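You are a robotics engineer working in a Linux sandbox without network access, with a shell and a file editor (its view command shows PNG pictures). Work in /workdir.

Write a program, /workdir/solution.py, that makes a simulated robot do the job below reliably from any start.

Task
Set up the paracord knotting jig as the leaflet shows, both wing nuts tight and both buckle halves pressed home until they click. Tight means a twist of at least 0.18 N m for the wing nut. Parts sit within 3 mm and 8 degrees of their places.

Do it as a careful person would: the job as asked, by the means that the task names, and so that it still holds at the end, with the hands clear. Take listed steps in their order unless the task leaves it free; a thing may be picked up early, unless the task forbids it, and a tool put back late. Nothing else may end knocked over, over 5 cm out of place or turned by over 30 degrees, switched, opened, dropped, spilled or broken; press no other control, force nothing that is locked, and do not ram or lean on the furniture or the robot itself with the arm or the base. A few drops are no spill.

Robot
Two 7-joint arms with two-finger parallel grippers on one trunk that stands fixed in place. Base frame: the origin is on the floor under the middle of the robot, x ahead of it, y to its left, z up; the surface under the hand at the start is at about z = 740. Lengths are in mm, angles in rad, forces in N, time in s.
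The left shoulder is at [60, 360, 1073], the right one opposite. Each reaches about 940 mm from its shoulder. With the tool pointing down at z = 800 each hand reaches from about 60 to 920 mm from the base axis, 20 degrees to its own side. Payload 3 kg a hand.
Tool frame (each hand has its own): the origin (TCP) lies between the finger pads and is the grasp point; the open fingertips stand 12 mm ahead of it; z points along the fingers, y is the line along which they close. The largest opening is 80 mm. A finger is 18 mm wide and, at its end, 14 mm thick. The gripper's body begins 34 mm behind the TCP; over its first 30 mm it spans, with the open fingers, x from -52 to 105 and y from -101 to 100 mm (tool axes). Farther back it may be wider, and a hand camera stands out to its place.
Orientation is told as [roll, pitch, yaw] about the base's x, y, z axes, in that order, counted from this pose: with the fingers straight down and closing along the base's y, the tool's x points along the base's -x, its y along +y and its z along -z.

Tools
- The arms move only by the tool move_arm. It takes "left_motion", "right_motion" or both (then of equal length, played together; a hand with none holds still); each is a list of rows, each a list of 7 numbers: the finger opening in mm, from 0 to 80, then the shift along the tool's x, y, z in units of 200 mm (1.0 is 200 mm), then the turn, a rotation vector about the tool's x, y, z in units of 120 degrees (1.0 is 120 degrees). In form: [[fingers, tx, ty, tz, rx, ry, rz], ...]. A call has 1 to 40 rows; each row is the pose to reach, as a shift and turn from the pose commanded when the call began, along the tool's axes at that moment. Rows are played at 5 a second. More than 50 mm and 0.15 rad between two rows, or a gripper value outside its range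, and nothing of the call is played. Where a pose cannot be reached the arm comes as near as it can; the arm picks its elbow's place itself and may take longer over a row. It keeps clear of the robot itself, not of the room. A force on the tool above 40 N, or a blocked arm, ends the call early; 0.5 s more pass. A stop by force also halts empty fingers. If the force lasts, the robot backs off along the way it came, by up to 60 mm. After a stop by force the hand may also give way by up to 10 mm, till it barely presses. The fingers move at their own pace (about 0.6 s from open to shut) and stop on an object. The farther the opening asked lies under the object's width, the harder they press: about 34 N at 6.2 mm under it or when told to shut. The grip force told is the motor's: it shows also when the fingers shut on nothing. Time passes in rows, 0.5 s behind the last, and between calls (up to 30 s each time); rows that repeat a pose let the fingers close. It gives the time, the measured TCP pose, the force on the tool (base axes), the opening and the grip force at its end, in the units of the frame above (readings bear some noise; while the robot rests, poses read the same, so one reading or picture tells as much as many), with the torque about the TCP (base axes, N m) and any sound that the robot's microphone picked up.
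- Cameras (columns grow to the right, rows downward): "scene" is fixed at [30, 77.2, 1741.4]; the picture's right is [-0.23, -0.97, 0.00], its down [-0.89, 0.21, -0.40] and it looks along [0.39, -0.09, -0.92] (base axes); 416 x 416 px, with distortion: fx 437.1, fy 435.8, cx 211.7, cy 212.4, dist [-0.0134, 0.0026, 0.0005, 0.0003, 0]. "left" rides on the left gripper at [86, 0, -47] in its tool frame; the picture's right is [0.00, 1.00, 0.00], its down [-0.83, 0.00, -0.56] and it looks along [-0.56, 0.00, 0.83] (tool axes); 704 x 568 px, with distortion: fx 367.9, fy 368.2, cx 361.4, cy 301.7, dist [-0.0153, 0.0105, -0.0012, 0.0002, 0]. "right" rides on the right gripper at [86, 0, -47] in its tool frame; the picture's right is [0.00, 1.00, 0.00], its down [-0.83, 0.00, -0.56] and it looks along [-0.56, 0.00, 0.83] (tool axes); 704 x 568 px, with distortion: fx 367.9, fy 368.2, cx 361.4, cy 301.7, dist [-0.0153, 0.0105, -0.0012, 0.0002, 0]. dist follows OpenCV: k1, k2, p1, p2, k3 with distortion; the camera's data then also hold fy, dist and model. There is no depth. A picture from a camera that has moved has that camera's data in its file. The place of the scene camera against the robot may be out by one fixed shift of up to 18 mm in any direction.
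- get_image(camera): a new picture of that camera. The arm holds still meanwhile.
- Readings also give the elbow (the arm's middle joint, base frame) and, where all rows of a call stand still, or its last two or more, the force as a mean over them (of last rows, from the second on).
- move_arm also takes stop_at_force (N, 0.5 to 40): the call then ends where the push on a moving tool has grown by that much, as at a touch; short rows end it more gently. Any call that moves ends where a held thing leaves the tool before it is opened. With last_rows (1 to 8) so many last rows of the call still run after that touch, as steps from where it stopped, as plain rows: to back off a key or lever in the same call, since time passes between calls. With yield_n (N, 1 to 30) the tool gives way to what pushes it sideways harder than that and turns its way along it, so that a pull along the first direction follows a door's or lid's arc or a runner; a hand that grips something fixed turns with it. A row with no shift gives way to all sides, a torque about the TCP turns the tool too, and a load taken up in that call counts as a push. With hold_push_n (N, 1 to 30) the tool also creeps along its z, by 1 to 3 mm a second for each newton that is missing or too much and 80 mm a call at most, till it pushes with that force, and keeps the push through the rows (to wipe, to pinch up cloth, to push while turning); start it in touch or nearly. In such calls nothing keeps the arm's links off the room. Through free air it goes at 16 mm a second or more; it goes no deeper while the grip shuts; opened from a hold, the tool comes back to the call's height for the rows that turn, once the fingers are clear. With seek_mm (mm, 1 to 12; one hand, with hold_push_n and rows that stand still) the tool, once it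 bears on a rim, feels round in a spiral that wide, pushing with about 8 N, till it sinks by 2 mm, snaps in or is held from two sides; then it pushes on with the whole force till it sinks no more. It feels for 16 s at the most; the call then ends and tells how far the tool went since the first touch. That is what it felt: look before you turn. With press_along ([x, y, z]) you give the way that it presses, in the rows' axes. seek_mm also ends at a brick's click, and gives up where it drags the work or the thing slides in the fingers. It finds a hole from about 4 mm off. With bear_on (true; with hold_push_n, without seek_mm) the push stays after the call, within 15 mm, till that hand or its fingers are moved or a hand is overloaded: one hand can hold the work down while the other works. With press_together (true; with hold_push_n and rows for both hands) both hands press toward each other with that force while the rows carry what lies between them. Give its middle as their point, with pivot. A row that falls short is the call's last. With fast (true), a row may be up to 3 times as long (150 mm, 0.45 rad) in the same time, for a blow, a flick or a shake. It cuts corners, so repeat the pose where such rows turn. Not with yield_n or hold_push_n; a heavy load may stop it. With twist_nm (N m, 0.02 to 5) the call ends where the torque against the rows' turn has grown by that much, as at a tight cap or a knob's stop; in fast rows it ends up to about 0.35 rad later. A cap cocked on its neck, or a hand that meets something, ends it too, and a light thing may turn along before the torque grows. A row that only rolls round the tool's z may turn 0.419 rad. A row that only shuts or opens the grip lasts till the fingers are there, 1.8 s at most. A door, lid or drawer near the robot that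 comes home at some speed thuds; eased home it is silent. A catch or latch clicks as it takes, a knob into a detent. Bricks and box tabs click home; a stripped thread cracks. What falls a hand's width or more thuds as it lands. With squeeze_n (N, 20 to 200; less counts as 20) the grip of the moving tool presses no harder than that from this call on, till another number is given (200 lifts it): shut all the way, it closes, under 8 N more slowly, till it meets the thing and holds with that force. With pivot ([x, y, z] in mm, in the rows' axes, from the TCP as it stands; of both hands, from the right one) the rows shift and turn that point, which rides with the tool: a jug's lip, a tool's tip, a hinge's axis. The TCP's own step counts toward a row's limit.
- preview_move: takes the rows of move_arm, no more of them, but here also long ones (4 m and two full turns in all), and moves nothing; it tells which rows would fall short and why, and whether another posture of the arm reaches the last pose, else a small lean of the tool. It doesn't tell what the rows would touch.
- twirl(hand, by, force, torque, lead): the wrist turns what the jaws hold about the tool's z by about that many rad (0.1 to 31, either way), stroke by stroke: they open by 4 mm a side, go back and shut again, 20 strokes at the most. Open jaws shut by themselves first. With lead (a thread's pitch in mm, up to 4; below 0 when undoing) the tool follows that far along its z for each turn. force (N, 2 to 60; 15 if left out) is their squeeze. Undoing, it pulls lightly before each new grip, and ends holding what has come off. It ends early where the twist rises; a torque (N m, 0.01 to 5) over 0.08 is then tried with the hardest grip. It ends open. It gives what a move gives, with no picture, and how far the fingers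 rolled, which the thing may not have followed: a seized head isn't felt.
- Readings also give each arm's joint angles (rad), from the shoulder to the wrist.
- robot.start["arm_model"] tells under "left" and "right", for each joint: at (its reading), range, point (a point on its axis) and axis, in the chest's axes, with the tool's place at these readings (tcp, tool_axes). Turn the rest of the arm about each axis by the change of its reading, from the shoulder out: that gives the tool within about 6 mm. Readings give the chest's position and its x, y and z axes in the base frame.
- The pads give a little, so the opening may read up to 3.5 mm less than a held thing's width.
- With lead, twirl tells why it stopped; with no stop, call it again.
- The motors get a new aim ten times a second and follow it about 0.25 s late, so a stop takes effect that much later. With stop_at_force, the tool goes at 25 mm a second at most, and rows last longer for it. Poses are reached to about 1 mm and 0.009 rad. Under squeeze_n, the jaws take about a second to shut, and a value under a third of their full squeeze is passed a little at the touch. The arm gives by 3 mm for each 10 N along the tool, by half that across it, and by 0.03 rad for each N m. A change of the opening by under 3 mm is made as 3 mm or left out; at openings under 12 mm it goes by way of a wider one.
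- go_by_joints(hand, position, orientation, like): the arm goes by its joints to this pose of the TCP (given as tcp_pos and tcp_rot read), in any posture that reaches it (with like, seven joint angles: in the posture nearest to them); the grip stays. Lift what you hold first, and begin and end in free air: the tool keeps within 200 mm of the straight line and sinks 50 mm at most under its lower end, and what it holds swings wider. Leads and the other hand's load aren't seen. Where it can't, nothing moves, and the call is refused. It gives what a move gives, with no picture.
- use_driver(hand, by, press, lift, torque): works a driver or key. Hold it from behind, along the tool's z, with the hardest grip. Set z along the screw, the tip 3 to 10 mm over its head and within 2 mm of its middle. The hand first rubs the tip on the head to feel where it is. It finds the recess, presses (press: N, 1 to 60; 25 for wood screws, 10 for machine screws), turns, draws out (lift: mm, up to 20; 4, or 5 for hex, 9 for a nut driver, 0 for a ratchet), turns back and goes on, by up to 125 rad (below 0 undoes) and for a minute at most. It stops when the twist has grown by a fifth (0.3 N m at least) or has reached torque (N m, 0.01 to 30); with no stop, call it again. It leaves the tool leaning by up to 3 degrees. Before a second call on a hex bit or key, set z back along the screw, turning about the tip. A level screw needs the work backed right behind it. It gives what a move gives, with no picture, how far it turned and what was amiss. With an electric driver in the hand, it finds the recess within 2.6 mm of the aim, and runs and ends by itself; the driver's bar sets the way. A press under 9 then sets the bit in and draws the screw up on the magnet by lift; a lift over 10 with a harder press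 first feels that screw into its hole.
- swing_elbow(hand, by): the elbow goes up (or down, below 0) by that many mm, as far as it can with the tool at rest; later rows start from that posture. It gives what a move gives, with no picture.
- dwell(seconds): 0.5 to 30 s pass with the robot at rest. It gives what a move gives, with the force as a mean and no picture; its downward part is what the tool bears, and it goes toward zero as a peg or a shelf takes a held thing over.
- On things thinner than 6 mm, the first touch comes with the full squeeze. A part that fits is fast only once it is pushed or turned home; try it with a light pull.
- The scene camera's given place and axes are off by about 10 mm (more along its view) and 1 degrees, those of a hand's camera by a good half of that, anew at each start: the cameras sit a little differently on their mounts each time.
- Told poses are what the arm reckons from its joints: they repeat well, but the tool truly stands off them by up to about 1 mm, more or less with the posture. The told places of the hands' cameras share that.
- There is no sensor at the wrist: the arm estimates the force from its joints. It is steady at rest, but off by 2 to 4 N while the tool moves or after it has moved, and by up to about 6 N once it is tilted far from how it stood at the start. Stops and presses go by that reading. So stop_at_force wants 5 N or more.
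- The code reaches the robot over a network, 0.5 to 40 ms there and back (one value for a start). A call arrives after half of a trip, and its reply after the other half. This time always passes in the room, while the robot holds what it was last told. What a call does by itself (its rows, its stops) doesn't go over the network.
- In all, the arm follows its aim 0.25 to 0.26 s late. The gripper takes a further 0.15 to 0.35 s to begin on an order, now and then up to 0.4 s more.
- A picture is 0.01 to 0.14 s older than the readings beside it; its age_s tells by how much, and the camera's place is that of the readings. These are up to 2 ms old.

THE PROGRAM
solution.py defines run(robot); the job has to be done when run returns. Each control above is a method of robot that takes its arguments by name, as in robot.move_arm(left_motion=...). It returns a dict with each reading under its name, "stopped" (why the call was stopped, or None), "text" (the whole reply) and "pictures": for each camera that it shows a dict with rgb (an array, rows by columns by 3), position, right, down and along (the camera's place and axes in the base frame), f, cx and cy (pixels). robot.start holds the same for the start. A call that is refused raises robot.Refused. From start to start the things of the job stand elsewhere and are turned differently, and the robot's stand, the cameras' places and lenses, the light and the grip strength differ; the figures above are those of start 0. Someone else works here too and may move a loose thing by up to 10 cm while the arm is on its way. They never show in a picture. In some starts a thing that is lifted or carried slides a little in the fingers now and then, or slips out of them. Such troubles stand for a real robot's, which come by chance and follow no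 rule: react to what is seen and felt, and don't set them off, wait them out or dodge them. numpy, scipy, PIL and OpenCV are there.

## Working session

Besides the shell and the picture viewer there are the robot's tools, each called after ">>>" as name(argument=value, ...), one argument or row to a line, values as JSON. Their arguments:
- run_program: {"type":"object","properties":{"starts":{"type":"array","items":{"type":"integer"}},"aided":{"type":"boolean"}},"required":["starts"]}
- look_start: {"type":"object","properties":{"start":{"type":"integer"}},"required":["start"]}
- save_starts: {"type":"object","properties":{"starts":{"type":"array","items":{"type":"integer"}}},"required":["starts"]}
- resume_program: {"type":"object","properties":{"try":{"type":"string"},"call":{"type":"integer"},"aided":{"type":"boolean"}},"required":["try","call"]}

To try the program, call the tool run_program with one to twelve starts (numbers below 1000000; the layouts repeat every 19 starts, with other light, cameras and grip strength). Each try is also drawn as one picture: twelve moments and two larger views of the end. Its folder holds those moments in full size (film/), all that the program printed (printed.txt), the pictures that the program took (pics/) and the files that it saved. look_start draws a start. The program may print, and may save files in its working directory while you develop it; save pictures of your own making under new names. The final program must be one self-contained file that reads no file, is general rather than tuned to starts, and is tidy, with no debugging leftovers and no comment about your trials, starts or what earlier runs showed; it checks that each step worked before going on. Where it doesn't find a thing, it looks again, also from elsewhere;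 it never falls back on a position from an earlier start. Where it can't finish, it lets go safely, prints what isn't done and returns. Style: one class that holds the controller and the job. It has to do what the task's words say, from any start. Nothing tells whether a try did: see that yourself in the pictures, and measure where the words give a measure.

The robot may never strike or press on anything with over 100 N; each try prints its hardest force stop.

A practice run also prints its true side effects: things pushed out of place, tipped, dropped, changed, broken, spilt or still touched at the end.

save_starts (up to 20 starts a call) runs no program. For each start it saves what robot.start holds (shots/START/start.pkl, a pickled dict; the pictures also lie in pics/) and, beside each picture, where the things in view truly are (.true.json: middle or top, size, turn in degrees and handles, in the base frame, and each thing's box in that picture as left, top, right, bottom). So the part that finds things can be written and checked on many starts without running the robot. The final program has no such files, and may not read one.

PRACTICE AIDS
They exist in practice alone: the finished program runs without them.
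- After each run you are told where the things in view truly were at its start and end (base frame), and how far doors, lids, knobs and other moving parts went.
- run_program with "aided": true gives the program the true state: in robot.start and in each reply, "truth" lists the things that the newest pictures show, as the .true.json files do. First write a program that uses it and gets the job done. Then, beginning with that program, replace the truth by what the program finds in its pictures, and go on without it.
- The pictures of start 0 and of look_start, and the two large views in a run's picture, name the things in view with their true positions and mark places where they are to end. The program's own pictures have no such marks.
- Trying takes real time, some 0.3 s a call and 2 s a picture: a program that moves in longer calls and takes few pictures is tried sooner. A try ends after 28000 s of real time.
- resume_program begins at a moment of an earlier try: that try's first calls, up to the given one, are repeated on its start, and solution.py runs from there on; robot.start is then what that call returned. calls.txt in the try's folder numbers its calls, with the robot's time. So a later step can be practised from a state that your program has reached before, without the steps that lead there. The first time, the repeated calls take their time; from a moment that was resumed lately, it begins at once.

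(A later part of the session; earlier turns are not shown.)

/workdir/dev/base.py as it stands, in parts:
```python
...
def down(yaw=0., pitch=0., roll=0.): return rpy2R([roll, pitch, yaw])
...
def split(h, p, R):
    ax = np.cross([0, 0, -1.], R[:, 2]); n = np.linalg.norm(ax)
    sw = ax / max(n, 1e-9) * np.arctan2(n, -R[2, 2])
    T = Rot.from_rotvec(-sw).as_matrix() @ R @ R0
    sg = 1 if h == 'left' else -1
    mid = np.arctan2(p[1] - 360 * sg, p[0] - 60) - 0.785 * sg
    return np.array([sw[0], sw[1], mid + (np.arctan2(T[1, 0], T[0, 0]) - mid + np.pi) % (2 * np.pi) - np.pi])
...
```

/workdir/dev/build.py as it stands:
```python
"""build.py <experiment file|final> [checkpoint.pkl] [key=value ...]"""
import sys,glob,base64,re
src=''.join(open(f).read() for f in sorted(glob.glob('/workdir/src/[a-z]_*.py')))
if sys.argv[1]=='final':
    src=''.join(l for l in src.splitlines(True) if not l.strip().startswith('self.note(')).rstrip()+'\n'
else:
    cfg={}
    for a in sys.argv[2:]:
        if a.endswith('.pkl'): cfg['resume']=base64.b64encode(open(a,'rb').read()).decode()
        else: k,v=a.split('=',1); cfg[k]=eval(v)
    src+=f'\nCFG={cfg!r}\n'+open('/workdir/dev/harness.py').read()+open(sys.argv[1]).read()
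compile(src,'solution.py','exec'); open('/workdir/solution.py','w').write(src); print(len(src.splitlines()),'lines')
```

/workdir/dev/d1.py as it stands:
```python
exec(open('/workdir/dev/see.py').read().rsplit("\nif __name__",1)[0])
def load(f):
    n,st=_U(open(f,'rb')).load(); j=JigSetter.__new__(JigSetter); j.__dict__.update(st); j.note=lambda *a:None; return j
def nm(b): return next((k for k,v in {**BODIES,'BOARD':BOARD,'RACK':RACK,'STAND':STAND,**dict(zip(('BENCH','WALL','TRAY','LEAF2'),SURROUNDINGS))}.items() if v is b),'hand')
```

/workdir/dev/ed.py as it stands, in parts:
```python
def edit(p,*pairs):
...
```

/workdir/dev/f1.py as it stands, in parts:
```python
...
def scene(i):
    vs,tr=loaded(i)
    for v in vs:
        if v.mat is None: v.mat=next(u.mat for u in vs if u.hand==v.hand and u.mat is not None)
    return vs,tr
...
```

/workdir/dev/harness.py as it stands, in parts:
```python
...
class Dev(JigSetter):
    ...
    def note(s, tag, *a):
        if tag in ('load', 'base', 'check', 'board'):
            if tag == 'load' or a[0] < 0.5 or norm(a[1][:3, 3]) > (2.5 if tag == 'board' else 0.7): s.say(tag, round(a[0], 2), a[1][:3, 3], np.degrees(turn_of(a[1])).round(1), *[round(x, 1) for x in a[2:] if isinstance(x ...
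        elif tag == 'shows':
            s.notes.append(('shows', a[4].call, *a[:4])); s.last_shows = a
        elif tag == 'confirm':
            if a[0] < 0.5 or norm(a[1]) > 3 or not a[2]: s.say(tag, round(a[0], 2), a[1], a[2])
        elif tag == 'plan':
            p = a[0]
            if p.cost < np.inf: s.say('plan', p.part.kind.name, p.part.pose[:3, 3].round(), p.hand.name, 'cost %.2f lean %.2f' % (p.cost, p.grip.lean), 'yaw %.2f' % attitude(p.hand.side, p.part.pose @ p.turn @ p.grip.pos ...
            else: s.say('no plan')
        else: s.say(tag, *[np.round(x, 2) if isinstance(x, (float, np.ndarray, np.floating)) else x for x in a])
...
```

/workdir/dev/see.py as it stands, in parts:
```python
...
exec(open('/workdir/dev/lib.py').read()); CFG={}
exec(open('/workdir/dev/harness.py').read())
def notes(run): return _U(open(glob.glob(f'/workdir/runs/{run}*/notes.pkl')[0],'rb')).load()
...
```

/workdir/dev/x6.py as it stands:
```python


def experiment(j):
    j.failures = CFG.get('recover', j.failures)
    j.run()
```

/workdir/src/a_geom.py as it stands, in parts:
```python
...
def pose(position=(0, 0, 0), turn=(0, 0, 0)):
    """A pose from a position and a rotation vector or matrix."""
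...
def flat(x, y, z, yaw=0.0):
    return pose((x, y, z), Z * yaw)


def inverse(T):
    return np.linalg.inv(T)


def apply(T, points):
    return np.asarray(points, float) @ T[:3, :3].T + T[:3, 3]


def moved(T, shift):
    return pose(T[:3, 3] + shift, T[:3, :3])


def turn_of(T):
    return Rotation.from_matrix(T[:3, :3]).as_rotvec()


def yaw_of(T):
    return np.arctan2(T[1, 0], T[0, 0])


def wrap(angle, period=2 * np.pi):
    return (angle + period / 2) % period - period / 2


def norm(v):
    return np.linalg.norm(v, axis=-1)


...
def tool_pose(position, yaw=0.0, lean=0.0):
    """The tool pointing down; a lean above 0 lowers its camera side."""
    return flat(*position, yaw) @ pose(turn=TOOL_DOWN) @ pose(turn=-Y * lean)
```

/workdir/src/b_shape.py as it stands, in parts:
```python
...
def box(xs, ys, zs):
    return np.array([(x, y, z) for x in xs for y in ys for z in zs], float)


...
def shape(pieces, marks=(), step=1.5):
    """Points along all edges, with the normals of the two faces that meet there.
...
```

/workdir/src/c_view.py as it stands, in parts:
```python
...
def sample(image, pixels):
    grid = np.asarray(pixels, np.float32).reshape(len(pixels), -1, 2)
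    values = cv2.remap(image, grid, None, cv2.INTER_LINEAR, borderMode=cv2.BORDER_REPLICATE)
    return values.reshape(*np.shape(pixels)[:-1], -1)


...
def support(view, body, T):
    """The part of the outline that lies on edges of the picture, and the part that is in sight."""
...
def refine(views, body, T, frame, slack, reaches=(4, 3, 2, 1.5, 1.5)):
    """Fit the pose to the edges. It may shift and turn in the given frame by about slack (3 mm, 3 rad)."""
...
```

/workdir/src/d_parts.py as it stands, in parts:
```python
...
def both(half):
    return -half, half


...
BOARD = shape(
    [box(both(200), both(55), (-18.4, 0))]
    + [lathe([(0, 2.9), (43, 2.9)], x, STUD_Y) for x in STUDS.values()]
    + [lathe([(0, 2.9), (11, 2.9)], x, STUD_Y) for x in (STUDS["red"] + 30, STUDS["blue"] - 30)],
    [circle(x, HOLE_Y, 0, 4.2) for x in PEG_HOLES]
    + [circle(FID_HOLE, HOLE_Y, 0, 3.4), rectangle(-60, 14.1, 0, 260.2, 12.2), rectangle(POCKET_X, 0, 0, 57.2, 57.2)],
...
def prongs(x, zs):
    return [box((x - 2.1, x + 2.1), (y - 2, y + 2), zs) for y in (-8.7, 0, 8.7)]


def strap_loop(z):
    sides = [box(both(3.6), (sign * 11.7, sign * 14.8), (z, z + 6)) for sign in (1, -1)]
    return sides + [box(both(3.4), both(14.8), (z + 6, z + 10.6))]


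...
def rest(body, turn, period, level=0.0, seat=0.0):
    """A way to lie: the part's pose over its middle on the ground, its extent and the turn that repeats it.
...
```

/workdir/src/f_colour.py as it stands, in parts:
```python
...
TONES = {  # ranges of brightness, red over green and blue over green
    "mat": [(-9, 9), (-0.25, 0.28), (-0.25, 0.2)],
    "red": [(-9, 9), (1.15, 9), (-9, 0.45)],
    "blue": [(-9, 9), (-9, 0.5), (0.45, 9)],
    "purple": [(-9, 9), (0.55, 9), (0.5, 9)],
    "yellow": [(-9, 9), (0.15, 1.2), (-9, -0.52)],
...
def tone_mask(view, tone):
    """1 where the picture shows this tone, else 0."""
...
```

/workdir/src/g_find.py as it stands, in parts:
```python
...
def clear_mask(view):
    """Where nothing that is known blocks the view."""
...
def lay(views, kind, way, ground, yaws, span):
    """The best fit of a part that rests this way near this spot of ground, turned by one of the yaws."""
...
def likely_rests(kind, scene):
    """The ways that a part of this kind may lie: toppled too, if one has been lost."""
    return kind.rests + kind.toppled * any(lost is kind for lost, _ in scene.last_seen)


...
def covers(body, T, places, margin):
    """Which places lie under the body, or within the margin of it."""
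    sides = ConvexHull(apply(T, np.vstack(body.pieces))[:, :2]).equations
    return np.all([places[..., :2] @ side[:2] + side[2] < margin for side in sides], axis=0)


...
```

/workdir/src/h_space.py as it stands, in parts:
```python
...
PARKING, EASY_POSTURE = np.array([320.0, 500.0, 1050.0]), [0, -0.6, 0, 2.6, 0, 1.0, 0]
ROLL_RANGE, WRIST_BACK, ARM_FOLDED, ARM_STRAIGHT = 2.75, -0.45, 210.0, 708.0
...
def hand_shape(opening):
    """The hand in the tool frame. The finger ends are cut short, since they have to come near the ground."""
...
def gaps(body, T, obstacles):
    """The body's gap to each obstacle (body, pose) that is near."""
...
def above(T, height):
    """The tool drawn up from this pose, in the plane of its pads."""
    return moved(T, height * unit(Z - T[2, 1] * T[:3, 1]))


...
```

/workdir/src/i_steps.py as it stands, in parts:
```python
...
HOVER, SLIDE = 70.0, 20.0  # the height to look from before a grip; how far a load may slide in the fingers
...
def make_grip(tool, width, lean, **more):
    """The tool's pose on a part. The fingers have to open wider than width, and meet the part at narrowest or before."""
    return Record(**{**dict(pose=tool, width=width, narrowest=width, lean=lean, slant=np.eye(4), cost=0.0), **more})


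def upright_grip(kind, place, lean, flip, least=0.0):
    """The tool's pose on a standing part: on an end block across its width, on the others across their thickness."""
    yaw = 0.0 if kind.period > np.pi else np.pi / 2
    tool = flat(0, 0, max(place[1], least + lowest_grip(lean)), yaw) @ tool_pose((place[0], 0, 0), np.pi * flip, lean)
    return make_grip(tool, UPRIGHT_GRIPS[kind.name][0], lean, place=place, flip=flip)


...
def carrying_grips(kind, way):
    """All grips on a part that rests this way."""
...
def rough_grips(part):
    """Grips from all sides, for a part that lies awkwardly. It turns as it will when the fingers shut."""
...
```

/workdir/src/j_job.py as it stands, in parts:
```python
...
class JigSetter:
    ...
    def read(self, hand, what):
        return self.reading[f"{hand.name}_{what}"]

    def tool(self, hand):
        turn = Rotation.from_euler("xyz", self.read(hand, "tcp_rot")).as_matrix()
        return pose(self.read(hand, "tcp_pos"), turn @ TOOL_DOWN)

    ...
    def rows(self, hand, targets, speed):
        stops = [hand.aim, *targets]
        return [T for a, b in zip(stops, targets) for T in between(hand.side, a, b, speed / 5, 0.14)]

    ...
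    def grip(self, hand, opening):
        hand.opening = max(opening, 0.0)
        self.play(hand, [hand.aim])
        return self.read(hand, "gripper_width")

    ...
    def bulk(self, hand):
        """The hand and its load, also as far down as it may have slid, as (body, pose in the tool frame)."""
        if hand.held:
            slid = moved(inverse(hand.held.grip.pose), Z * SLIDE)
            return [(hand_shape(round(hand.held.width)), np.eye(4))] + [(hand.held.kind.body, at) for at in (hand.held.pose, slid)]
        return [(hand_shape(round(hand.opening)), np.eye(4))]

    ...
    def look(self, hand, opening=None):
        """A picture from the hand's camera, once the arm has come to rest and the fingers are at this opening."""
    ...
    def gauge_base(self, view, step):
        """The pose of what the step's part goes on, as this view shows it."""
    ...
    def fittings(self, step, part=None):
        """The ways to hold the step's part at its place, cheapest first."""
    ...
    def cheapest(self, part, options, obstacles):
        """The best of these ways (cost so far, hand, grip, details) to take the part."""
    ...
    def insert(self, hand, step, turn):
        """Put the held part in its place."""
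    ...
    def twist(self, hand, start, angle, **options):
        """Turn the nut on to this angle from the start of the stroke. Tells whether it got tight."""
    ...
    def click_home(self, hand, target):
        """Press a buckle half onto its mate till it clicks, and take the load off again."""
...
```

```bash
cd /workdir; cat src/i_steps.py
```

```text
# ---------------------------------------------------------------- the leaflet's steps, and how each part is held

def make_step(name, base, place, entry, rest=3.0):
    """The part goes to this place on its base. It meets the base entry mm higher, and slides in freely to rest mm."""
    return Record(kind=KINDS[name], base=base, place=place, entry=entry, rest=rest)


ROD_FOOT, PITCH, TIGHT = 16.0, 1.0, 0.3
STEPS = [
    make_step("red block", "board", flat(STUDS["red"] + 28, STUD_Y, 0), STUD_HEIGHT),
    make_step("blue block", "board", flat(STUDS["blue"] - 28, STUD_Y, 0, np.pi), STUD_HEIGHT),
    *[make_step("collar", "board", flat(x, STUD_Y, 26), STUD_HEIGHT - 26) for x in STUDS.values()],
    *[make_step("wing nut", "board", flat(x, STUD_Y, 35), STUD_HEIGHT - 35, 8) for x in STUDS.values()],
    make_step("orange buckle", "red block", flat(MATE_X, 0, 30.5), 15.3, 10),
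    make_step("purple buckle", "blue block", flat(MATE_X, 0, 30), 17.7, 13),
    make_step("rod block", "board", flat(POCKET_X, 0, -14), 14),
    make_step("ball", "rod block", flat(0, 0, 34.7), 2),
    *[make_step("rod", "rod block", flat(x, y, ROD_FOOT), 36 - ROD_FOOT) for x, y in ROD_PLACES],
    make_step("spacer", "rod block", flat(0, 0, ROD_FOOT + 82.7), 12),
    *[make_step("peg", "board", flat(x, HOLE_Y, -14.6), 14) for x in PEG_HOLES[::-1]],
    make_step("fid", "board", flat(FID_HOLE, HOLE_Y, -15), 15),
]
PROBES = 0.8 * np.array([(0, 0), (1, 0), (-1, 0), (0, 1), (0, -1), (1, 1), (-1, -1), (1, -1), (-1, 1)])
TIPPY = "collar", "rod block"  # they turn in the fingers when pressed on a rim
FELT_HOME = "wing nut", "orange buckle", "purple buckle"  # their twist or click tells that they are in place

UPRIGHT_GRIPS = {  # width, then the TCP's places (along the pads, height): those for fitting, and more for carrying
    "red block": (40, [(-24, 22)], [(x, z) for x in (-35, -12, 5, 20, 34) for z in (22, 30)]),
    "collar": (22, [(0, 13)], []),
    "wing nut": (15.5, [(0, 14.5)], []),
    "orange buckle": (10.5, [(0, 31.5)], []),
    "purple buckle": (10.5, [(0, 24)], []),
    "rod block": (56, [(0, 29), (0, 38)], [(18, 34), (-18, 34)]),
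    "ball": (28.5, [(0, 17.5), (0, 22)], []),
    "rod": (10, [(0, 76), (0, 84)], []),
    "spacer": (50, [(0, 13)], [(16, 13), (-16, 13)]),
    "peg": (13.7, [(0, 27), (0, 36)], []),
    "fid": (5.8, [(0, 56), (0, 64)], []),
}
UPRIGHT_GRIPS["blue block"] = UPRIGHT_GRIPS["red block"]
CROSSWISE_GRIPS = {  # on lying parts: width, and the TCP's place along the part; the first is the one to stand it up from
    "wing nut": [(35.4, 20), (35.4, 14), (35.4, 24)],
    "orange buckle": [(30, 17), (30, 25), (30, 34)],
    "purple buckle": [(30, 1.5), (30, 9), (30, 17), (30, 29)],
    "rod": [(10, 42), (10, 20), (10, 66)],
    "peg": [(7.7, 4), (13.7, 24), (13.7, 36)],
    "fid": [(5.8, 24), (5.8, 40), (5.8, 56)],
}
LENGTHWISE_GRIPS = {  # width, and the TCP's places across the part
    "wing nut": (12.6, [0]), "orange buckle": (36.8, [0, 8, -8]), "purple buckle": (32.4, [0, 10, -10]), "peg": (40.7, [0]),
}
TOPPLED_GRIPS = {  # width, and how far the TCP is from the end that is to go up and under the top
    "red block": (10.2, 2.3, 17), "blue block": (10.2, 2.3, 17), "rod block": (56, 12, 12),
    "orange buckle": (36.8, 5, 12), "purple buckle": (32.4, 5, 12), "collar": (22, 5, 6), "spacer": (50, 5, 12),
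}
LEANS = (0.0, 0.18, -0.18, 0.35, -0.35, 0.52, -0.52, -0.7)
FINGER_ROOMS, WING_ROOM = (10.0, 20.0, 5.0), 32.0
HOVER, SLIDE = 70.0, 20.0  # the height to look from before a grip; how far a load may slide in the fingers


def lowest_grip(lean):
    """The TCP's height when the finger ends are just clear of the ground."""
    return 1.2 + 12.4 * np.cos(lean) + 9 * abs(np.sin(lean))


def make_grip(tool, width, lean, **more):
    """The tool's pose on a part. The fingers have to open wider than width, and meet the part at narrowest or before."""
    return Record(**{**dict(pose=tool, width=width, narrowest=width, lean=lean, slant=np.eye(4), cost=0.0), **more})


def upright_grip(kind, place, lean, flip, least=0.0):
    """The tool's pose on a standing part: on an end block across its width, on the others across their thickness."""
    yaw = 0.0 if kind.period > np.pi else np.pi / 2
    tool = flat(0, 0, max(place[1], least + lowest_grip(lean)), yaw) @ tool_pose((place[0], 0, 0), np.pi * flip, lean)
    return make_grip(tool, UPRIGHT_GRIPS[kind.name][0], lean, place=place, flip=flip)


def lying_grip(way, width, along, lean, quarter=0, aside=0.0):
    """The tool's pose on a lying part, with the camera toward the part's foot or so many quarter turns from it."""
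    tool = tool_pose((along - way.size[0] / 2, aside, lowest_grip(lean)), quarter * np.pi / 2, lean)
    return make_grip(inverse(way.pose) @ tool, width, lean)


def slanted(grips, axis, angle):
    """The same grips, come at askew about an axis of the part. The fingers turn the part into line as they shut."""
    return [changed(grip, slant=pose(grip.pose[:3, 3], axis * sign * angle) @ pose(-grip.pose[:3, 3]), cost=20 * angle)
            for grip in grips for sign in (1, -1)]


def fitting_grips(kind, places, least=0.0):
    flips = range(1 + (kind.period > np.pi))
    return [upright_grip(kind, place, lean, flip, least) for lean in LEANS for place in places for flip in flips]


def carrying_grips(kind, way):
    """All grips on a part that rests this way."""
    if way.toppled:
        return [grip for grip, _ in tipping_grips(kind, way)]
    if way.upright:
        grips = fitting_grips(kind, UPRIGHT_GRIPS[kind.name][1] + UPRIGHT_GRIPS[kind.name][2], way.seat)
        by_the_head = [grip for grip in grips if kind.name == "peg" and not way.seat and grip.place[1] > 30]
        return grips + slanted(by_the_head, Y, 0.3) + slanted(by_the_head, Y, 0.55)
    length, asides = LENGTHWISE_GRIPS.get(kind.name, (0, []))
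    crosswise = [lying_grip(way, *grip, lean, quarter) for grip in CROSSWISE_GRIPS[kind.name] for lean in LEANS
                 for quarter in (0, 2) if not way.rolled]
    lengthwise = [lying_grip(way, length, length / 2, lean, quarter, aside) for aside in asides for lean in LEANS
                  for quarter in (1, 3)]
    return crosswise + lengthwise + slanted(crosswise * ("buckle" in kind.name), X, 0.25)


def rough_grips(part):
    """Grips from all sides, for a part that lies awkwardly. It turns as it will when the fingers shut."""
    points, grips = apply(part.pose, part.kind.body.points), []
    middle = apply(part.pose, part.way.core.mean(0))
    axis = np.linalg.svd(points - middle, full_matrices=False)[2][0]
    spots = [along for along in np.arange(-3, 4) * 14.0 if abs(along) < np.ptp(points @ axis) / 2 - 4]
    yaws = np.arange(0, part.way.period or 0.1, np.pi / 12)
    for along, yaw, lean, tilt in product(spots, yaws, (0, 0.35, -0.35, -0.7), (0, 0.2, -0.2, 0.4, -0.4)):
        tool = tool_pose(middle + along * axis, yaw, lean) @ pose(turn=X * tilt)
        local = apply(inverse(tool), points)
        local = local[abs(local[:, 0]) < 8]
        if len(local) == 0 or np.ptp(local[:, 1]) > 66:
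            continue
        width, across = np.ptp(local[:, 1]), (local[:, 1].min() + local[:, 1].max()) / 2
        ends = apply(tool, box(both(9), across + np.array(both(width / 2 + 17)), [12.4]))
        for lift in (1.2, 7.0):
            depth = (apply(tool, local)[:, 2].min() + lift - ends[:, 2].min()) / tool[2, 2]
            reached = local[local[:, 2] < depth + 11, 1]
            if len(reached) and np.ptp(reached) > 0.98 * width:
                cost = 6 + width / 6 + 8 * abs(tilt) + abs(along) / 12 + lift / 3
                grips.append(make_grip(inverse(part.pose) @ tool @ pose((0, across, depth)), width, lean, narrowest=5.0, cost=cost))
    return sorted(grips, key=lambda grip: grip.cost)


def giving_grips(kind):
    """The grips on a lying part that leave its head to the other hand."""
    leans = {"orange buckle": (0.3, 0.42, 0.2), "purple buckle": (0.0,)}.get(kind.name, (0.0, 0.18))
    return [lying_grip(kind.lying, *CROSSWISE_GRIPS[kind.name][0], lean) for lean in leans]


def tipping_grip(kind, way, lean):
    """The tool's pose on a part that is to be tipped up. An end block is taken by its buckle half."""
    if not way.toppled:
        return lying_grip(way, *CROSSWISE_GRIPS[kind.name][0], lean, 2 * (lean >= 0))
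    width, back, down = TOPPLED_GRIPS[kind.name]
    aside = MATE_X * way.pose[1, 0] * (kind.period > np.pi)
    tool = tool_pose((way.size[0] / 2 - back, aside, way.size[2] - down), np.pi * (lean >= 0), lean)
    return make_grip(inverse(way.pose) @ tool, width, lean, narrowest=width - 5)


def steepest(way):
    """The greatest tilt from which a part that is being tipped out of this rest does not fall back."""
    return np.arctan2(way.size[2], way.size[0]) - 0.25 if way.toppled else 0.7


def tipping_grips(kind, way):
    """The grips to tip a part up, each with the tilt that is left when the hand has leant over as far as it can."""
    if way.rolled:  # the fingers have to reach the wing that rests on the ground
        grip = lying_grip(way, 34.5, 17, 0.18, 2)
        return [(changed(grip, pose=grip.pose @ pose(Z * 0.8), cost=3.0), np.pi / 2 - 0.18 - 0.88)]
    tilts = {lean: np.pi / 2 - abs(lean) - (0.88 if lean >= 0 else 0.62) for lean in (0.18, 0.35, 0.5, -0.44, -0.6, -0.78, 0)}
    return [(tipping_grip(kind, way, lean), tilt) for lean, tilt in tilts.items() if tilt < steepest(way)]


def let_go_poses(plan, way):
    """How to hold a part that is let go of, against its pose at rest: level or else as it lay; one that is tipped up at a tilt."""
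    part = plan.part
    grounded = lambda T: inverse(way.pose) @ moved(T, -Z * apply(T, part.kind.body.points)[:, 2].min())
    if plan.tilt:
        tilts = np.linspace(plan.tilt, steepest(part.way), 3 if part.way.toppled else 1)
        return [grounded(pose(turn=tilt * way.pose[:3, :3] @ part.way.pose[1, :3]) @ way.pose) for tilt in tilts]
    ground = part.pose @ inverse(part.way.pose)
    return [np.eye(4), grounded(pose(turn=-Z * yaw_of(ground)) @ pose(turn=ground[:3, :3]) @ part.way.pose)]
```

```bash
cd /workdir; cp -r src /tmp/src_bak4; cat dev/ed.py; cat > /tmp/tidy1.py <<'EOF'
import sys
sys.path.insert(0,'dev'); from ed import edit
edit('b_shape',
('''    return Record(sparse=np.vstack([sparse, *pieces]), points=rows[:, :3], along=rows[:, 3:6], first=rows[:, 6:9], second=rows[:, 9:12],
                  mark=rows[:, 12] > 0, weight=rows[:, 13], crease=(rows[:, 6:9] * rows[:, 9:12]).sum(1) < 0.6,
                  planes=np.vstack(planes), starts=np.cumsum([0] + [len(p) for p in planes[:-1]]), pieces=pieces)
''','''    points, along, first, second = np.split(rows[:, :12], 4, axis=1)
    return Record(points=points, along=along, first=first, second=second, mark=rows[:, 12] > 0, weight=rows[:, 13],
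                  crease=(first * second).sum(1) < 0.6, pieces=pieces, sparse=np.vstack([sparse, *pieces]),
                  planes=np.vstack(planes), starts=np.cumsum([0] + [len(p) for p in planes[:-1]]))
'''))
edit('c_view',
('''    weight = np.where((first > 0) != (second > 0), 1, (np.minimum(first, second) > 0.12) * np.maximum(body.mark, 0.4 * body.crease))
''','''    facing = np.minimum(first, second) > 0.12
    weight = np.where((first > 0) != (second > 0), 1, facing * np.maximum(body.mark, 0.4 * body.crease))
'''))
edit('d_parts',
('''    "orange buckle": shape([box(both(5.2), both(14.8), (16.5, 26.2)), *prongs(0, (0, 16.5)), *strap_loop(26.2)], step=1.0),
''','''    "orange buckle": shape([box(both(5.2), both(14.8), (16.5, 26.2)), *prongs(0, (0, 16.5)), *strap_loop(26.2)],
                           step=1.0),
'''),
('''    return Record(name=name, count=count, tone=tone, body=body, period=period, standing=standing, lying=[*lying, None][0],
                  rests=[rest(body, Z * 0, period, level, seat)] * (seat > 0) + [standing, *lying], toppled=toppled)
''','''    seated = [rest(body, Z * 0, period, level, seat)] if seat else []
    return Record(name=name, count=count, tone=tone, body=body, period=period, standing=standing,
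                  lying=lying[0] if lying else None, rests=[*seated, standing, *lying], toppled=toppled)
'''))
edit('f_colour',
('''        view.fields["tones"] = {name: np.packbits(cv2.inRange(log, *zip(*ranges)), axis=1) for name, ranges in TONES.items()}
''','''        view.fields["tones"] = {name: np.packbits(cv2.inRange(log, *zip(*ranges)), axis=1)
                                for name, ranges in TONES.items()}
'''))
edit('g_find',
('''    """The best fit of a part near the seed, at any height and slant. A swarm of poses closes in on its colour and edges."""
''','''    """The best fit of a part near the seed, at any height and slant.

    A swarm of poses closes in on its colour and edges."""
'''),
('''    aways = [cv2.distanceTransform((tone_mask(view, kind.tone) * clear_mask(view) < 0.5).astype(np.uint8), cv2.DIST_L2, 3)
             for view in views]
''','''    blanks = [tone_mask(view, kind.tone) * clear_mask(view) < 0.5 for view in views]
    aways = [cv2.distanceTransform(blank.astype(np.uint8), cv2.DIST_L2, 3) for blank in blanks]
'''),
('''            colour = np.maximum(np.exp(-sample(away, pixels) / max(width, 2)), 0.4 - sample(clear_mask(view), pixels)).mean((1, 2))
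''','''            closeness = np.exp(-sample(away, pixels) / max(width, 2))
            colour = np.maximum(closeness, 0.4 - sample(clear_mask(view), pixels)).mean((1, 2))
'''))
edit('h_space',
('''    return 1.5 * np.exp(-outward / 25) + 3 * np.exp(-outward / 4) + 1.5 * np.exp(-inward / 12) + (4.6 + 4 * T[2, 2]) * np.exp(-bend / 0.3) \\
        + 0.6 * (roll / ROLL_RANGE) ** 4 + 4 * np.exp((roll - ROLL_RANGE) / 0.08) \\
        + 0.1 * abs(wrap(yaw_of(T) - np.pi)) + across / 500 + (across / 300) ** 4
''','''    reaching = 1.5 * np.exp(-outward / 25) + 3 * np.exp(-outward / 4) + 1.5 * np.exp(-inward / 12)
    bending = (4.6 + 4 * T[2, 2]) * np.exp(-bend / 0.3)
    rolling = 0.6 * (roll / ROLL_RANGE) ** 4 + 4 * np.exp((roll - ROLL_RANGE) / 0.08)
    return reaching + bending + rolling + 0.1 * abs(wrap(yaw_of(T) - np.pi)) + across / 500 + (across / 300) ** 4
'''))
edit('i_steps',
('''CROSSWISE_GRIPS = {  # on lying parts: width, and the TCP's place along the part; the first is the one to stand it up from
''','''CROSSWISE_GRIPS = {  # on lying parts: width, and the TCP's place along the part; the first is for standing it up
'''),
('''    "wing nut": (12.6, [0]), "orange buckle": (36.8, [0, 8, -8]), "purple buckle": (32.4, [0, 10, -10]), "peg": (40.7, [0]),
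''','''    "wing nut": (12.6, [0]),
    "orange buckle": (36.8, [0, 8, -8]),
    "purple buckle": (32.4, [0, 10, -10]),
    "peg": (40.7, [0]),
'''),
('''    """The tool's pose on a part. The fingers have to open wider than width, and meet the part at narrowest or before."""
''','''    """The tool's pose on a part. The fingers have to open wider than width, and meet the part by narrowest."""
'''),
('''                grips.append(make_grip(inverse(part.pose) @ tool @ pose((0, across, depth)), width, lean, narrowest=5.0, cost=cost))
''','''                on_part = inverse(part.pose) @ tool @ pose((0, across, depth))
                grips.append(make_grip(on_part, width, lean, narrowest=5.0, cost=cost))
'''),
('''    tilts = {lean: np.pi / 2 - abs(lean) - (0.88 if lean >= 0 else 0.62) for lean in (0.18, 0.35, 0.5, -0.44, -0.6, -0.78, 0)}
''','''    tilts = {lean: np.pi / 2 - abs(lean) - (0.88 if lean >= 0 else 0.62)
             for lean in (0.18, 0.35, 0.5, -0.44, -0.6, -0.78, 0)}
'''),
('''    """How to hold a part that is let go of, against its pose at rest: level or else as it lay; one that is tipped up at a tilt."""
''','''    """How to hold a part as it is let go of, against its pose at rest.

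    That is level, or else as it lay; one that is being tipped up is let go of at a tilt."""
'''))
edit('j_job',
('''    """Sets up the knotting jig. A step that goes wrong raises RuntimeError, and is then tried afresh."""
''','''    """Sets up the knotting jig. A step that goes wrong raises an error, and is then tried afresh."""
'''),
('''        self.hands = [Record(name=name, side=side, home=tool_pose(PARKING * (1, side, 1)), mount=np.eye(4), mat=None, held=None)
                      for name, side in (("left", 1), ("right", -1))]
        for hand in self.hands:
''','''        self.hands = [Record(name="left", side=1), Record(name="right", side=-1)]
        for hand in self.hands:
            hand.home, hand.mount, hand.mat, hand.held = tool_pose(PARKING * (1, hand.side, 1)), np.eye(4), None, None
'''),
('''        if hand.held:
            slid = moved(inverse(hand.held.grip.pose), Z * SLIDE)
            return [(hand_shape(round(hand.held.width)), np.eye(4))] + [(hand.held.kind.body, at) for at in (hand.held.pose, slid)]
        return [(hand_shape(round(hand.opening)), np.eye(4))]
''','''        held = hand.held
        if not held:
            return [(hand_shape(round(hand.opening)), np.eye(4))]
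        slid = moved(inverse(held.grip.pose), Z * SLIDE)
        return [(hand_shape(round(held.width)), np.eye(4)), (held.kind.body, held.pose), (held.kind.body, slid)]
'''),
('''        least = lambda T: np.min([(25, 10), *(spare + 0.2 * norm(T[:2, 3] - place) for place, _, spare in ends)], axis=0)
''','''        least = lambda T: np.min([(25, 10), *(spare + 0.2 * norm(T[:2, 3] - place) for place, _, spare in ends)], 0)
'''),
('''        ways = [way for way in likely_rests(part.kind, self.scene) if way.seat == part.way.seat
                and abs(way.size[0] - part.way.size[0]) < 1 and abs(way.size[2] - part.way.size[2]) < 8]  # those that look alike
        fit = max((lay([view], part.kind, way, ground, yaws, 5) for way in ways), key=lambda fit: fit.score)
''','''        similar = [way for way in likely_rests(part.kind, self.scene) if way.seat == part.way.seat
                   and abs(way.size[0] - part.way.size[0]) < 1 and abs(way.size[2] - part.way.size[2]) < 8]
        fit = max((lay([view], part.kind, way, ground, yaws, 5) for way in similar), key=lambda fit: fit.score)
'''),
('''            same = fit.way is part.way if fit.way.toppled or part.way.toppled else part.way.rolled or not fit.way.rolled
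''','''            toppled = fit.way.toppled or part.way.toppled
            same = fit.way is part.way if toppled else part.way.rolled or not fit.way.rolled
'''),
('''        self.loose = [part for part in self.loose if part.kind.name not in wanted or part.score > 0.56 or part.way.seat]
''','''        self.loose = [part for part in self.loose
                      if part.kind.name not in wanted or part.score > 0.56 or part.way.seat]
'''),
('''        slides = [moved(tool @ held.pose, -Z * drop) for drop in np.arange(2, SLIDE + 6, 0.7)]
''','''        slides = [moved(tool @ held.pose, -Z * drop) for drop in np.arange(2, SLIDE + 6, 0.7)]
        slides.sort(key=lambda T: -support(near, body, T)[0])
'''),
('''for T in sorted(slides, key=lambda T: -support(near, body, T)[0])[:3]]''','''for T in slides[:3]]'''),
('''        fit = refine([view], kind.body, board @ part.pose, board @ part.pose, [1, 1, 0.5, 0.01, 0.01, 0.05 * (kind.period > 0)])
''','''        T = board @ part.pose
        fit = refine([view], kind.body, T, T, [1, 1, 0.5, 0.01, 0.01, 0.05 * (kind.period > 0)])
'''),
('''                likeness_ = np.exp(-norm((U - tool)[:2, 3]) / 40 - norm(turn_of(inverse(U) @ tool)) / 0.3)
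                cost += 8 * likeness_ * (side == hand.side)
''','''                closeness = np.exp(-norm((U - tool)[:2, 3]) / 40 - norm(turn_of(inverse(U) @ tool)) / 0.3)
                cost += 8 * closeness * (side == hand.side)
'''),
('''                if room.min() > least and total < best.cost and gaps(hand_body, above(tool, HOVER), obstacles).min() > 3 * least:
                    best.cost, best.pose, best.opening = total, T, opening
''','''                if (room.min() > least and total < best.cost
                        and gaps(hand_body, above(tool, HOVER), obstacles).min() > 3 * least):
                    best.cost, best.pose, best.opening = total, T, opening
'''),
('''            options = [(f.cost, f.hand, upright_grip(kind, f.grip.place, f.grip.lean, f.grip.flip, way.seat), {"fitting": f})
                       for f in fittings]
''','''            grips = [upright_grip(kind, f.grip.place, f.grip.lean, f.grip.flip, way.seat) for f in fittings]
            options = [(f.cost, f.hand, grip, {"fitting": f}) for f, grip in zip(fittings, grips)]
'''),
('''        best = lambda grips: self.cheapest(part, [(grip.cost, hand, grip, {}) for grip in grips for hand in self.hands], obstacles)
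        plan = best(carrying_grips(part.kind, part.way))
        return plan if plan.cost < 16 else min(plan, best(rough_grips(part)), key=lambda option: option.cost)
''','''        options = lambda grips: [(grip.cost, hand, grip, {}) for grip in grips for hand in self.hands]
        plan = self.cheapest(part, options(carrying_grips(part.kind, part.way)), obstacles)
        if plan.cost < 16:
            return plan
        return min(plan, self.cheapest(part, options(rough_grips(part)), obstacles), key=lambda option: option.cost)
'''),
('''        on_board = [part for part in parts if covers(BOARD, self.scene.board, apply(part.pose, part.way.core), 0).any()]
''','''        on_board = [part for part in parts
                    if covers(BOARD, self.scene.board, apply(part.pose, part.way.core), 0).any()]
'''),
('''        ends = apply(put.part.way.pose @ inverse(put.part.pose) @ target, box(both(9), both(put.opening / 2 + 14), [12.4]))
''','''        tips = box(both(9), both(put.opening / 2 + 14), [12.4])
        ends = apply(put.part.way.pose @ inverse(put.part.pose) @ target, tips)
'''),
('''        if gaps(hand_shape(round(taker.opening)), T @ grip.pose, [(self.bulk(giver)[0][0], self.tool(giver))]).min() < -2.5:
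''','''        giving = [(hand_shape(round(part.width)), self.tool(giver))]
        if gaps(hand_shape(round(taker.opening)), T @ grip.pose, giving).min() < -2.5:
'''),
('''        """Let the part gently into the mouth of its place, and on down. One that would tip on a rim is tried further aside."""
''','''        """Let the part gently into the mouth of its place, and on down.

        One that would tip if it were pressed on a rim is tried a little aside instead."""
'''),
('''        """Shut the fingers on the hub of a nut on its stud; they turn its wings into line. Tells whether they hold it."""
''','''        """Shut the fingers on the hub of a nut on its stud, which turns its wings into line. Tells if they hold it."""
'''),
('''                start = self.gauge_base(self.look(hand, fitting.opening), step) @ step.place @ fitting.turn @ fitting.grip.pose
''','''                board = self.gauge_base(self.look(hand, fitting.opening), step)
                start = board @ step.place @ fitting.turn @ fitting.grip.pose
'''),
('''            tight = self.twist(hand, start, np.pi, **{"hold_push_n": 4} if stroke == 12 or self.failures and not stroke else {})
''','''            engage = stroke == 12 or stroke == 0 and self.failures  # its thread may not have caught yet
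            tight = self.twist(hand, start, np.pi, **{"hold_push_n": 4} if engage else {})
'''),
('''                nut.pose = step.place @ flat(0, 0, 0, yaw_of(inverse(self.scene.board) @ hand.aim @ inverse(fitting.grip.pose)))
''','''                turned = inverse(self.scene.board) @ hand.aim @ inverse(fitting.grip.pose)
                nut.pose = step.place @ flat(0, 0, 0, yaw_of(turned))
'''),
('''    def click_home(self, hand, target):''','''    def click_home(self, hand):'''),
('''self.note("press", force, self.clicked, self.tool(hand)[2, 3] - target[2, 3], self.read(hand, "contact_force"))''','''self.note("press", force, self.clicked, self.tool(hand)[2, 3], self.read(hand, "contact_force"))'''),
('''self.note("unload", self.tool(hand)[2, 3] - target[2, 3], self.read(hand, "contact_force"))''','''self.note("unload", self.tool(hand)[2, 3], self.read(hand, "contact_force"))'''),
('''        target = self.insert(hand, step, fitting.turn)
        if "buckle" in step.kind.name:
            self.click_home(hand, target)
''','''        self.insert(hand, step, fitting.turn)
        if "buckle" in step.kind.name:
            self.click_home(hand)
'''),
('''            if short <= step.rest:
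                return target
''','''            if short <= step.rest:
                return
'''),
('''        fitting = self.fittings(part.step, part)[0]
        self.park''','''        fittings = self.fittings(part.step, part)
        if not fittings:
            raise RuntimeError(f"the {part.kind.name} cannot be reached in its place")
        fitting = fittings[0]
        self.park'''),
('''        except (RuntimeError, self.robot.Refused):
            for hand in self.hands:
                with suppress(RuntimeError, self.robot.Refused):
''','''        except self.troubles:
            for hand in self.hands:
                with suppress(*self.troubles):
'''),
('''            except (RuntimeError, self.robot.Refused) as trouble:
''','''            except self.troubles as trouble:
'''),
('''        self.clicked, self.failures = False, 0
''','''        self.clicked, self.failures = False, 0
        self.troubles = RuntimeError, ValueError, LookupError, robot.Refused
'''),
)
EOF
python /tmp/tidy1.py; awk 'length>120 {print FILENAME": "FNR": "length}' src/*.py
```

```text
def edit(p,*pairs):
    p='/workdir/src/'+p+'.py' if '/' not in p else p
    s=open(p).read()
    for a,b in pairs:
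        if isinstance(a,tuple): a=s[s.index(a[0]):s.index(a[1],s.index(a[0]))] if a[1] else s[s.index(a[0]):]
        assert s.count(a)==1,(s.count(a),a)
        s=s.replace(a,b)
    open(p,'w').write(s)
src/j_job.py: 278: 123
```

```bash
cd /workdir; sed -n 278p src/j_job.py; cat > /tmp/tidy2.py <<'EOF'
import sys
sys.path.insert(0,'dev'); from ed import edit
edit('j_job',
('''        self.troubles = RuntimeError, ValueError, LookupError, robot.Refused
''',''),
('''        except self.troubles:
            for hand in self.hands:
                with suppress(*self.troubles):
''','''        except Exception as trouble:
            print(f"Trouble: {trouble}")
            for hand in self.hands:
                with suppress(RuntimeError, self.robot.Refused):
'''),
('''            except self.troubles as trouble:
''','''            except Exception as trouble:
                self.note("trouble", trouble)
'''),
)
edit('/workdir/dev/harness.py',
('''        elif tag == 'shows':
''','''        elif tag == 'trouble':
            if not isinstance(a[0], RuntimeError): print('CRASH caught', traceback.format_exc()[-900:])
        elif tag == 'shows':
'''))
EOF
python /tmp/tidy2.py; grep -n "^def \|^class " src/*.py | wc -l; df -h /workdir | tail -1; free -m
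```

```text
                    self.fitted.append(Record(kind=kind, pose=inverse(self.scene.board) @ fit.pose, step=step, done=False))
102
/dev/vda        252G  7.3G   74G   9% /
               total        used        free      shared  buff/cache   available
Mem:            3984         306        3741          13         122        3678
Swap:              0           0           0
```

```bash
cd /workdir; cat > /tmp/tidy3.py <<'EOF'
import sys
sys.path.insert(0,'dev'); from ed import edit
edit('j_job',
('''                    self.fitted.append(Record(kind=kind, pose=inverse(self.scene.board) @ fit.pose, step=step, done=False))
''','''                    on_board = inverse(self.scene.board) @ fit.pose
                    self.fitted.append(Record(kind=kind, pose=on_board, step=step, done=False))
'''))
EOF
python /tmp/tidy3.py; export OMP_NUM_THREADS=1 OPENBLAS_NUM_THREADS=1; python dev/build.py dev/x6.py; python -m pyflakes solution.py 2>&1 | head; cat dev/t40.py | head -30; ls runs/050*; 
```

```text
2093 lines
python3.13: No module named pyflakes
exec(open('/workdir/dev/d1.py').read())
import resource, cProfile, pstats
run='050_start98'; j=load(f'/workdir/runs/{run}/ck60.pkl'); N=notes(run); C=[n[1] for n in N if n[0]=='view' and n[1]<=60]
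views=[view_of(run,c,N) for c in C[:2]+C[5:8]+C[11:14]]; old=j.loose; j.loose=[]
for v,h in zip(views,j.hands): v.camera=v.told@h.mount
cProfile.run('j.take_stock(views)','/tmp/prof'); pstats.Stats('/tmp/prof').sort_stats('cumtime').print_stats(22)
print([(p.kind.name[:3],round(float(p.score),2)) for p in j.loose]); print([(p.kind.name[:3],round(float(p.score),2)) for p in old]); print(resource.getrusage(0).ru_maxrss//1024)
runs/050_start100:
calls.txt
ck120.pkl
ck141.pkl
ck167.pkl
ck286.pkl
ck430.pkl
ck469.pkl
ck510.pkl
ck532.pkl
ck553.pkl
ck578.pkl
ck60.pkl
ck602.pkl
ck626.pkl
ck650.pkl
ck676.pkl
ck701.pkl
ck724.pkl
ck746.pkl
ck769.pkl
ck95.pkl
film
film.png
log.txt
notes.pkl
pics
printed.txt
solution.py

runs/050_start101:
calls.txt
ck103.pkl
ck127.pkl
ck148.pkl
ck262.pkl
ck386.pkl
ck425.pkl
ck469.pkl
ck495.pkl
ck517.pkl
ck542.pkl
ck565.pkl
ck579.pkl
ck60.pkl
ck626.pkl
ck650.pkl
ck675.pkl
ck701.pkl
ck727.pkl
ck750.pkl
ck772.pkl
ck794.pkl
ck83.pkl
film
film.png
log.txt
notes.pkl
pics
printed.txt
solution.py

runs/050_start102:
calls.txt
ck108.pkl
ck133.pkl
ck157.pkl
ck269.pkl
ck386.pkl
ck441.pkl
ck480.pkl
ck506.pkl
ck529.pkl
ck555.pkl
ck579.pkl
ck60.pkl
ck602.pkl
ck625.pkl
ck652.pkl
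ck678.pkl
ck700.pkl
ck721.pkl
ck744.pkl
ck83.pkl
film
film.png
log.txt
notes.pkl
pics
printed.txt
solution.py

runs/050_start103:
log.txt
pics
printed.txt
solution.py

runs/050_start105:
calls.txt
film
film.png
log.txt
pics
printed.txt
solution.py

runs/050_start107:
calls.txt
ck100.pkl
ck125.pkl
ck147.pkl
ck177.pkl
ck290.pkl
ck428.pkl
ck468.pkl
ck514.pkl
ck540.pkl
ck561.pkl
ck584.pkl
ck60.pkl
ck607.pkl
ck633.pkl
ck659.pkl
ck681.pkl
ck705.pkl
ck732.pkl
ck754.pkl
ck778.pkl
film
film.png
log.txt
notes.pkl
pics
printed.txt
solution.py

runs/050_start109:
log.txt
pics
printed.txt
solution.py

runs/050_start111:
calls.txt
ck1005.pkl
ck1022.pkl
ck1074.pkl
ck1108.pkl
ck115.pkl
ck157.pkl
ck180.pkl
ck207.pkl
ck232.pkl
ck350.pkl
ck495.pkl
ck552.pkl
ck592.pkl
ck60.pkl
ck615.pkl
ck638.pkl
ck664.pkl
ck711.pkl
ck74.pkl
ck757.pkl
ck777.pkl
ck802.pkl
ck825.pkl
ck848.pkl
ck871.pkl
ck894.pkl
ck917.pkl
ck955.pkl
film
film.png
log.txt
notes.pkl
pics
printed.txt
solution.py

runs/050_start112:
calls.txt
ck111.pkl
ck133.pkl
ck159.pkl
ck291.pkl
ck418.pkl
ck479.pkl
ck518.pkl
ck539.pkl
ck564.pkl
ck590.pkl
ck60.pkl
ck613.pkl
ck633.pkl
ck655.pkl
ck679.pkl
ck702.pkl
ck723.pkl
ck746.pkl
ck769.pkl
ck84.pkl
film
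film.png
log.txt
notes.pkl
pics
printed.txt
solution.py

runs/050_start113:
calls.txt
ck106.pkl
ck129.pkl
ck152.pkl
ck271.pkl
ck389.pkl
ck448.pkl
ck508.pkl
ck543.pkl
ck568.pkl
ck592.pkl
ck60.pkl
ck614.pkl
ck637.pkl
ck657.pkl
ck683.pkl
ck707.pkl
ck734.pkl
ck758.pkl
ck797.pkl
ck82.pkl
film
film.png
log.txt
notes.pkl
pics
printed.txt
solution.py

runs/050_start98:
calls.txt
ck104.pkl
ck127.pkl
ck158.pkl
ck182.pkl
ck304.pkl
ck431.pkl
ck491.pkl
ck534.pkl
ck558.pkl
ck577.pkl
ck599.pkl
ck60.pkl
ck622.pkl
ck646.pkl
ck668.pkl
ck692.pkl
ck714.pkl
ck740.pkl
ck763.pkl
ck784.pkl
film
film.png
log.txt
notes.pkl
pics
printed.txt
solution.py

runs/050_start99:
calls.txt
ck110.pkl
ck137.pkl
ck162.pkl
ck276.pkl
ck413.pkl
ck450.pkl
ck492.pkl
ck522.pkl
ck542.pkl
ck569.pkl
ck592.pkl
ck60.pkl
ck616.pkl
ck640.pkl
ck666.pkl
ck689.pkl
ck713.pkl
ck736.pkl
ck756.pkl
ck85.pkl
film
film.png
log.txt
notes.pkl
pics
printed.txt
solution.py
```

```bash
cd /workdir; export OMP_NUM_THREADS=1 OPENBLAS_NUM_THREADS=1; python dev/t40.py 2>&1 | tail -4; cat dev/t41.py | head -20; python dev/t41.py 050_start98:60 2>&1 | tail -25
```

```text
[('red', 0.77), ('blu', 0.72), ('rod', 0.75), ('spa', 0.71), ('bal', 0.57), ('col', 0.79), ('col', 0.76), ('ora', 0.67), ('pur', 0.6), ('peg', 0.67), ('peg', 0.62), ('peg', 0.62), ('peg', 0.58), ('fid', 0.63), ('rod', 0.63), ('rod', 0.63), ('rod', 0.59), ('rod', 0.53), ('win', 0.67), ('win', 0.57)]
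[('red', 0.77), ('blu', 0.72), ('rod', 0.75), ('spa', 0.71), ('bal', 0.57), ('col', 0.79), ('col', 0.76), ('ora', 0.67), ('pur', 0.6), ('peg', 0.67), ('peg', 0.62), ('peg', 0.62), ('peg', 0.58), ('fid', 0.63), ('rod', 0.63), ('rod', 0.63), ('rod', 0.59), ('rod', 0.53), ('win', 0.67), ('win', 0.57)]
232
exec(open('/workdir/dev/d1.py').read())
for a in sys.argv[1:]:
    run,ck=a.split(':'); j=load(f'/workdir/runs/{run}/ck{ck}.pkl'); st=j.open_steps()[0]
    p=j.plan_fetch(st); f=p.fitting; T=f.pose@f.grip.pose
    print(f.hand.name,f.cost,f.grip.lean,f.grip.place,T[:3,3],leeway(f.hand.side,T),attitude(f.hand.side,T),gaps(hand_shape(10),T,j.obstacles(p.part)).min())
    for f in j.fittings(st)[:6]: T=f.pose@f.grip.pose; print('  ',f.hand.name,round(f.cost,1),f.grip.lean,f.grip.place,np.round(leeway(f.hand.side,T),2))
Traceback (most recent call last):
  File "/workdir/dev/t41.py", line 4, in <module>
    p=j.plan_fetch(st); f=p.fitting; T=f.pose@f.grip.pose
                                       ^^^^^^
AttributeError: 'NoneType' object has no attribute 'pose'
```

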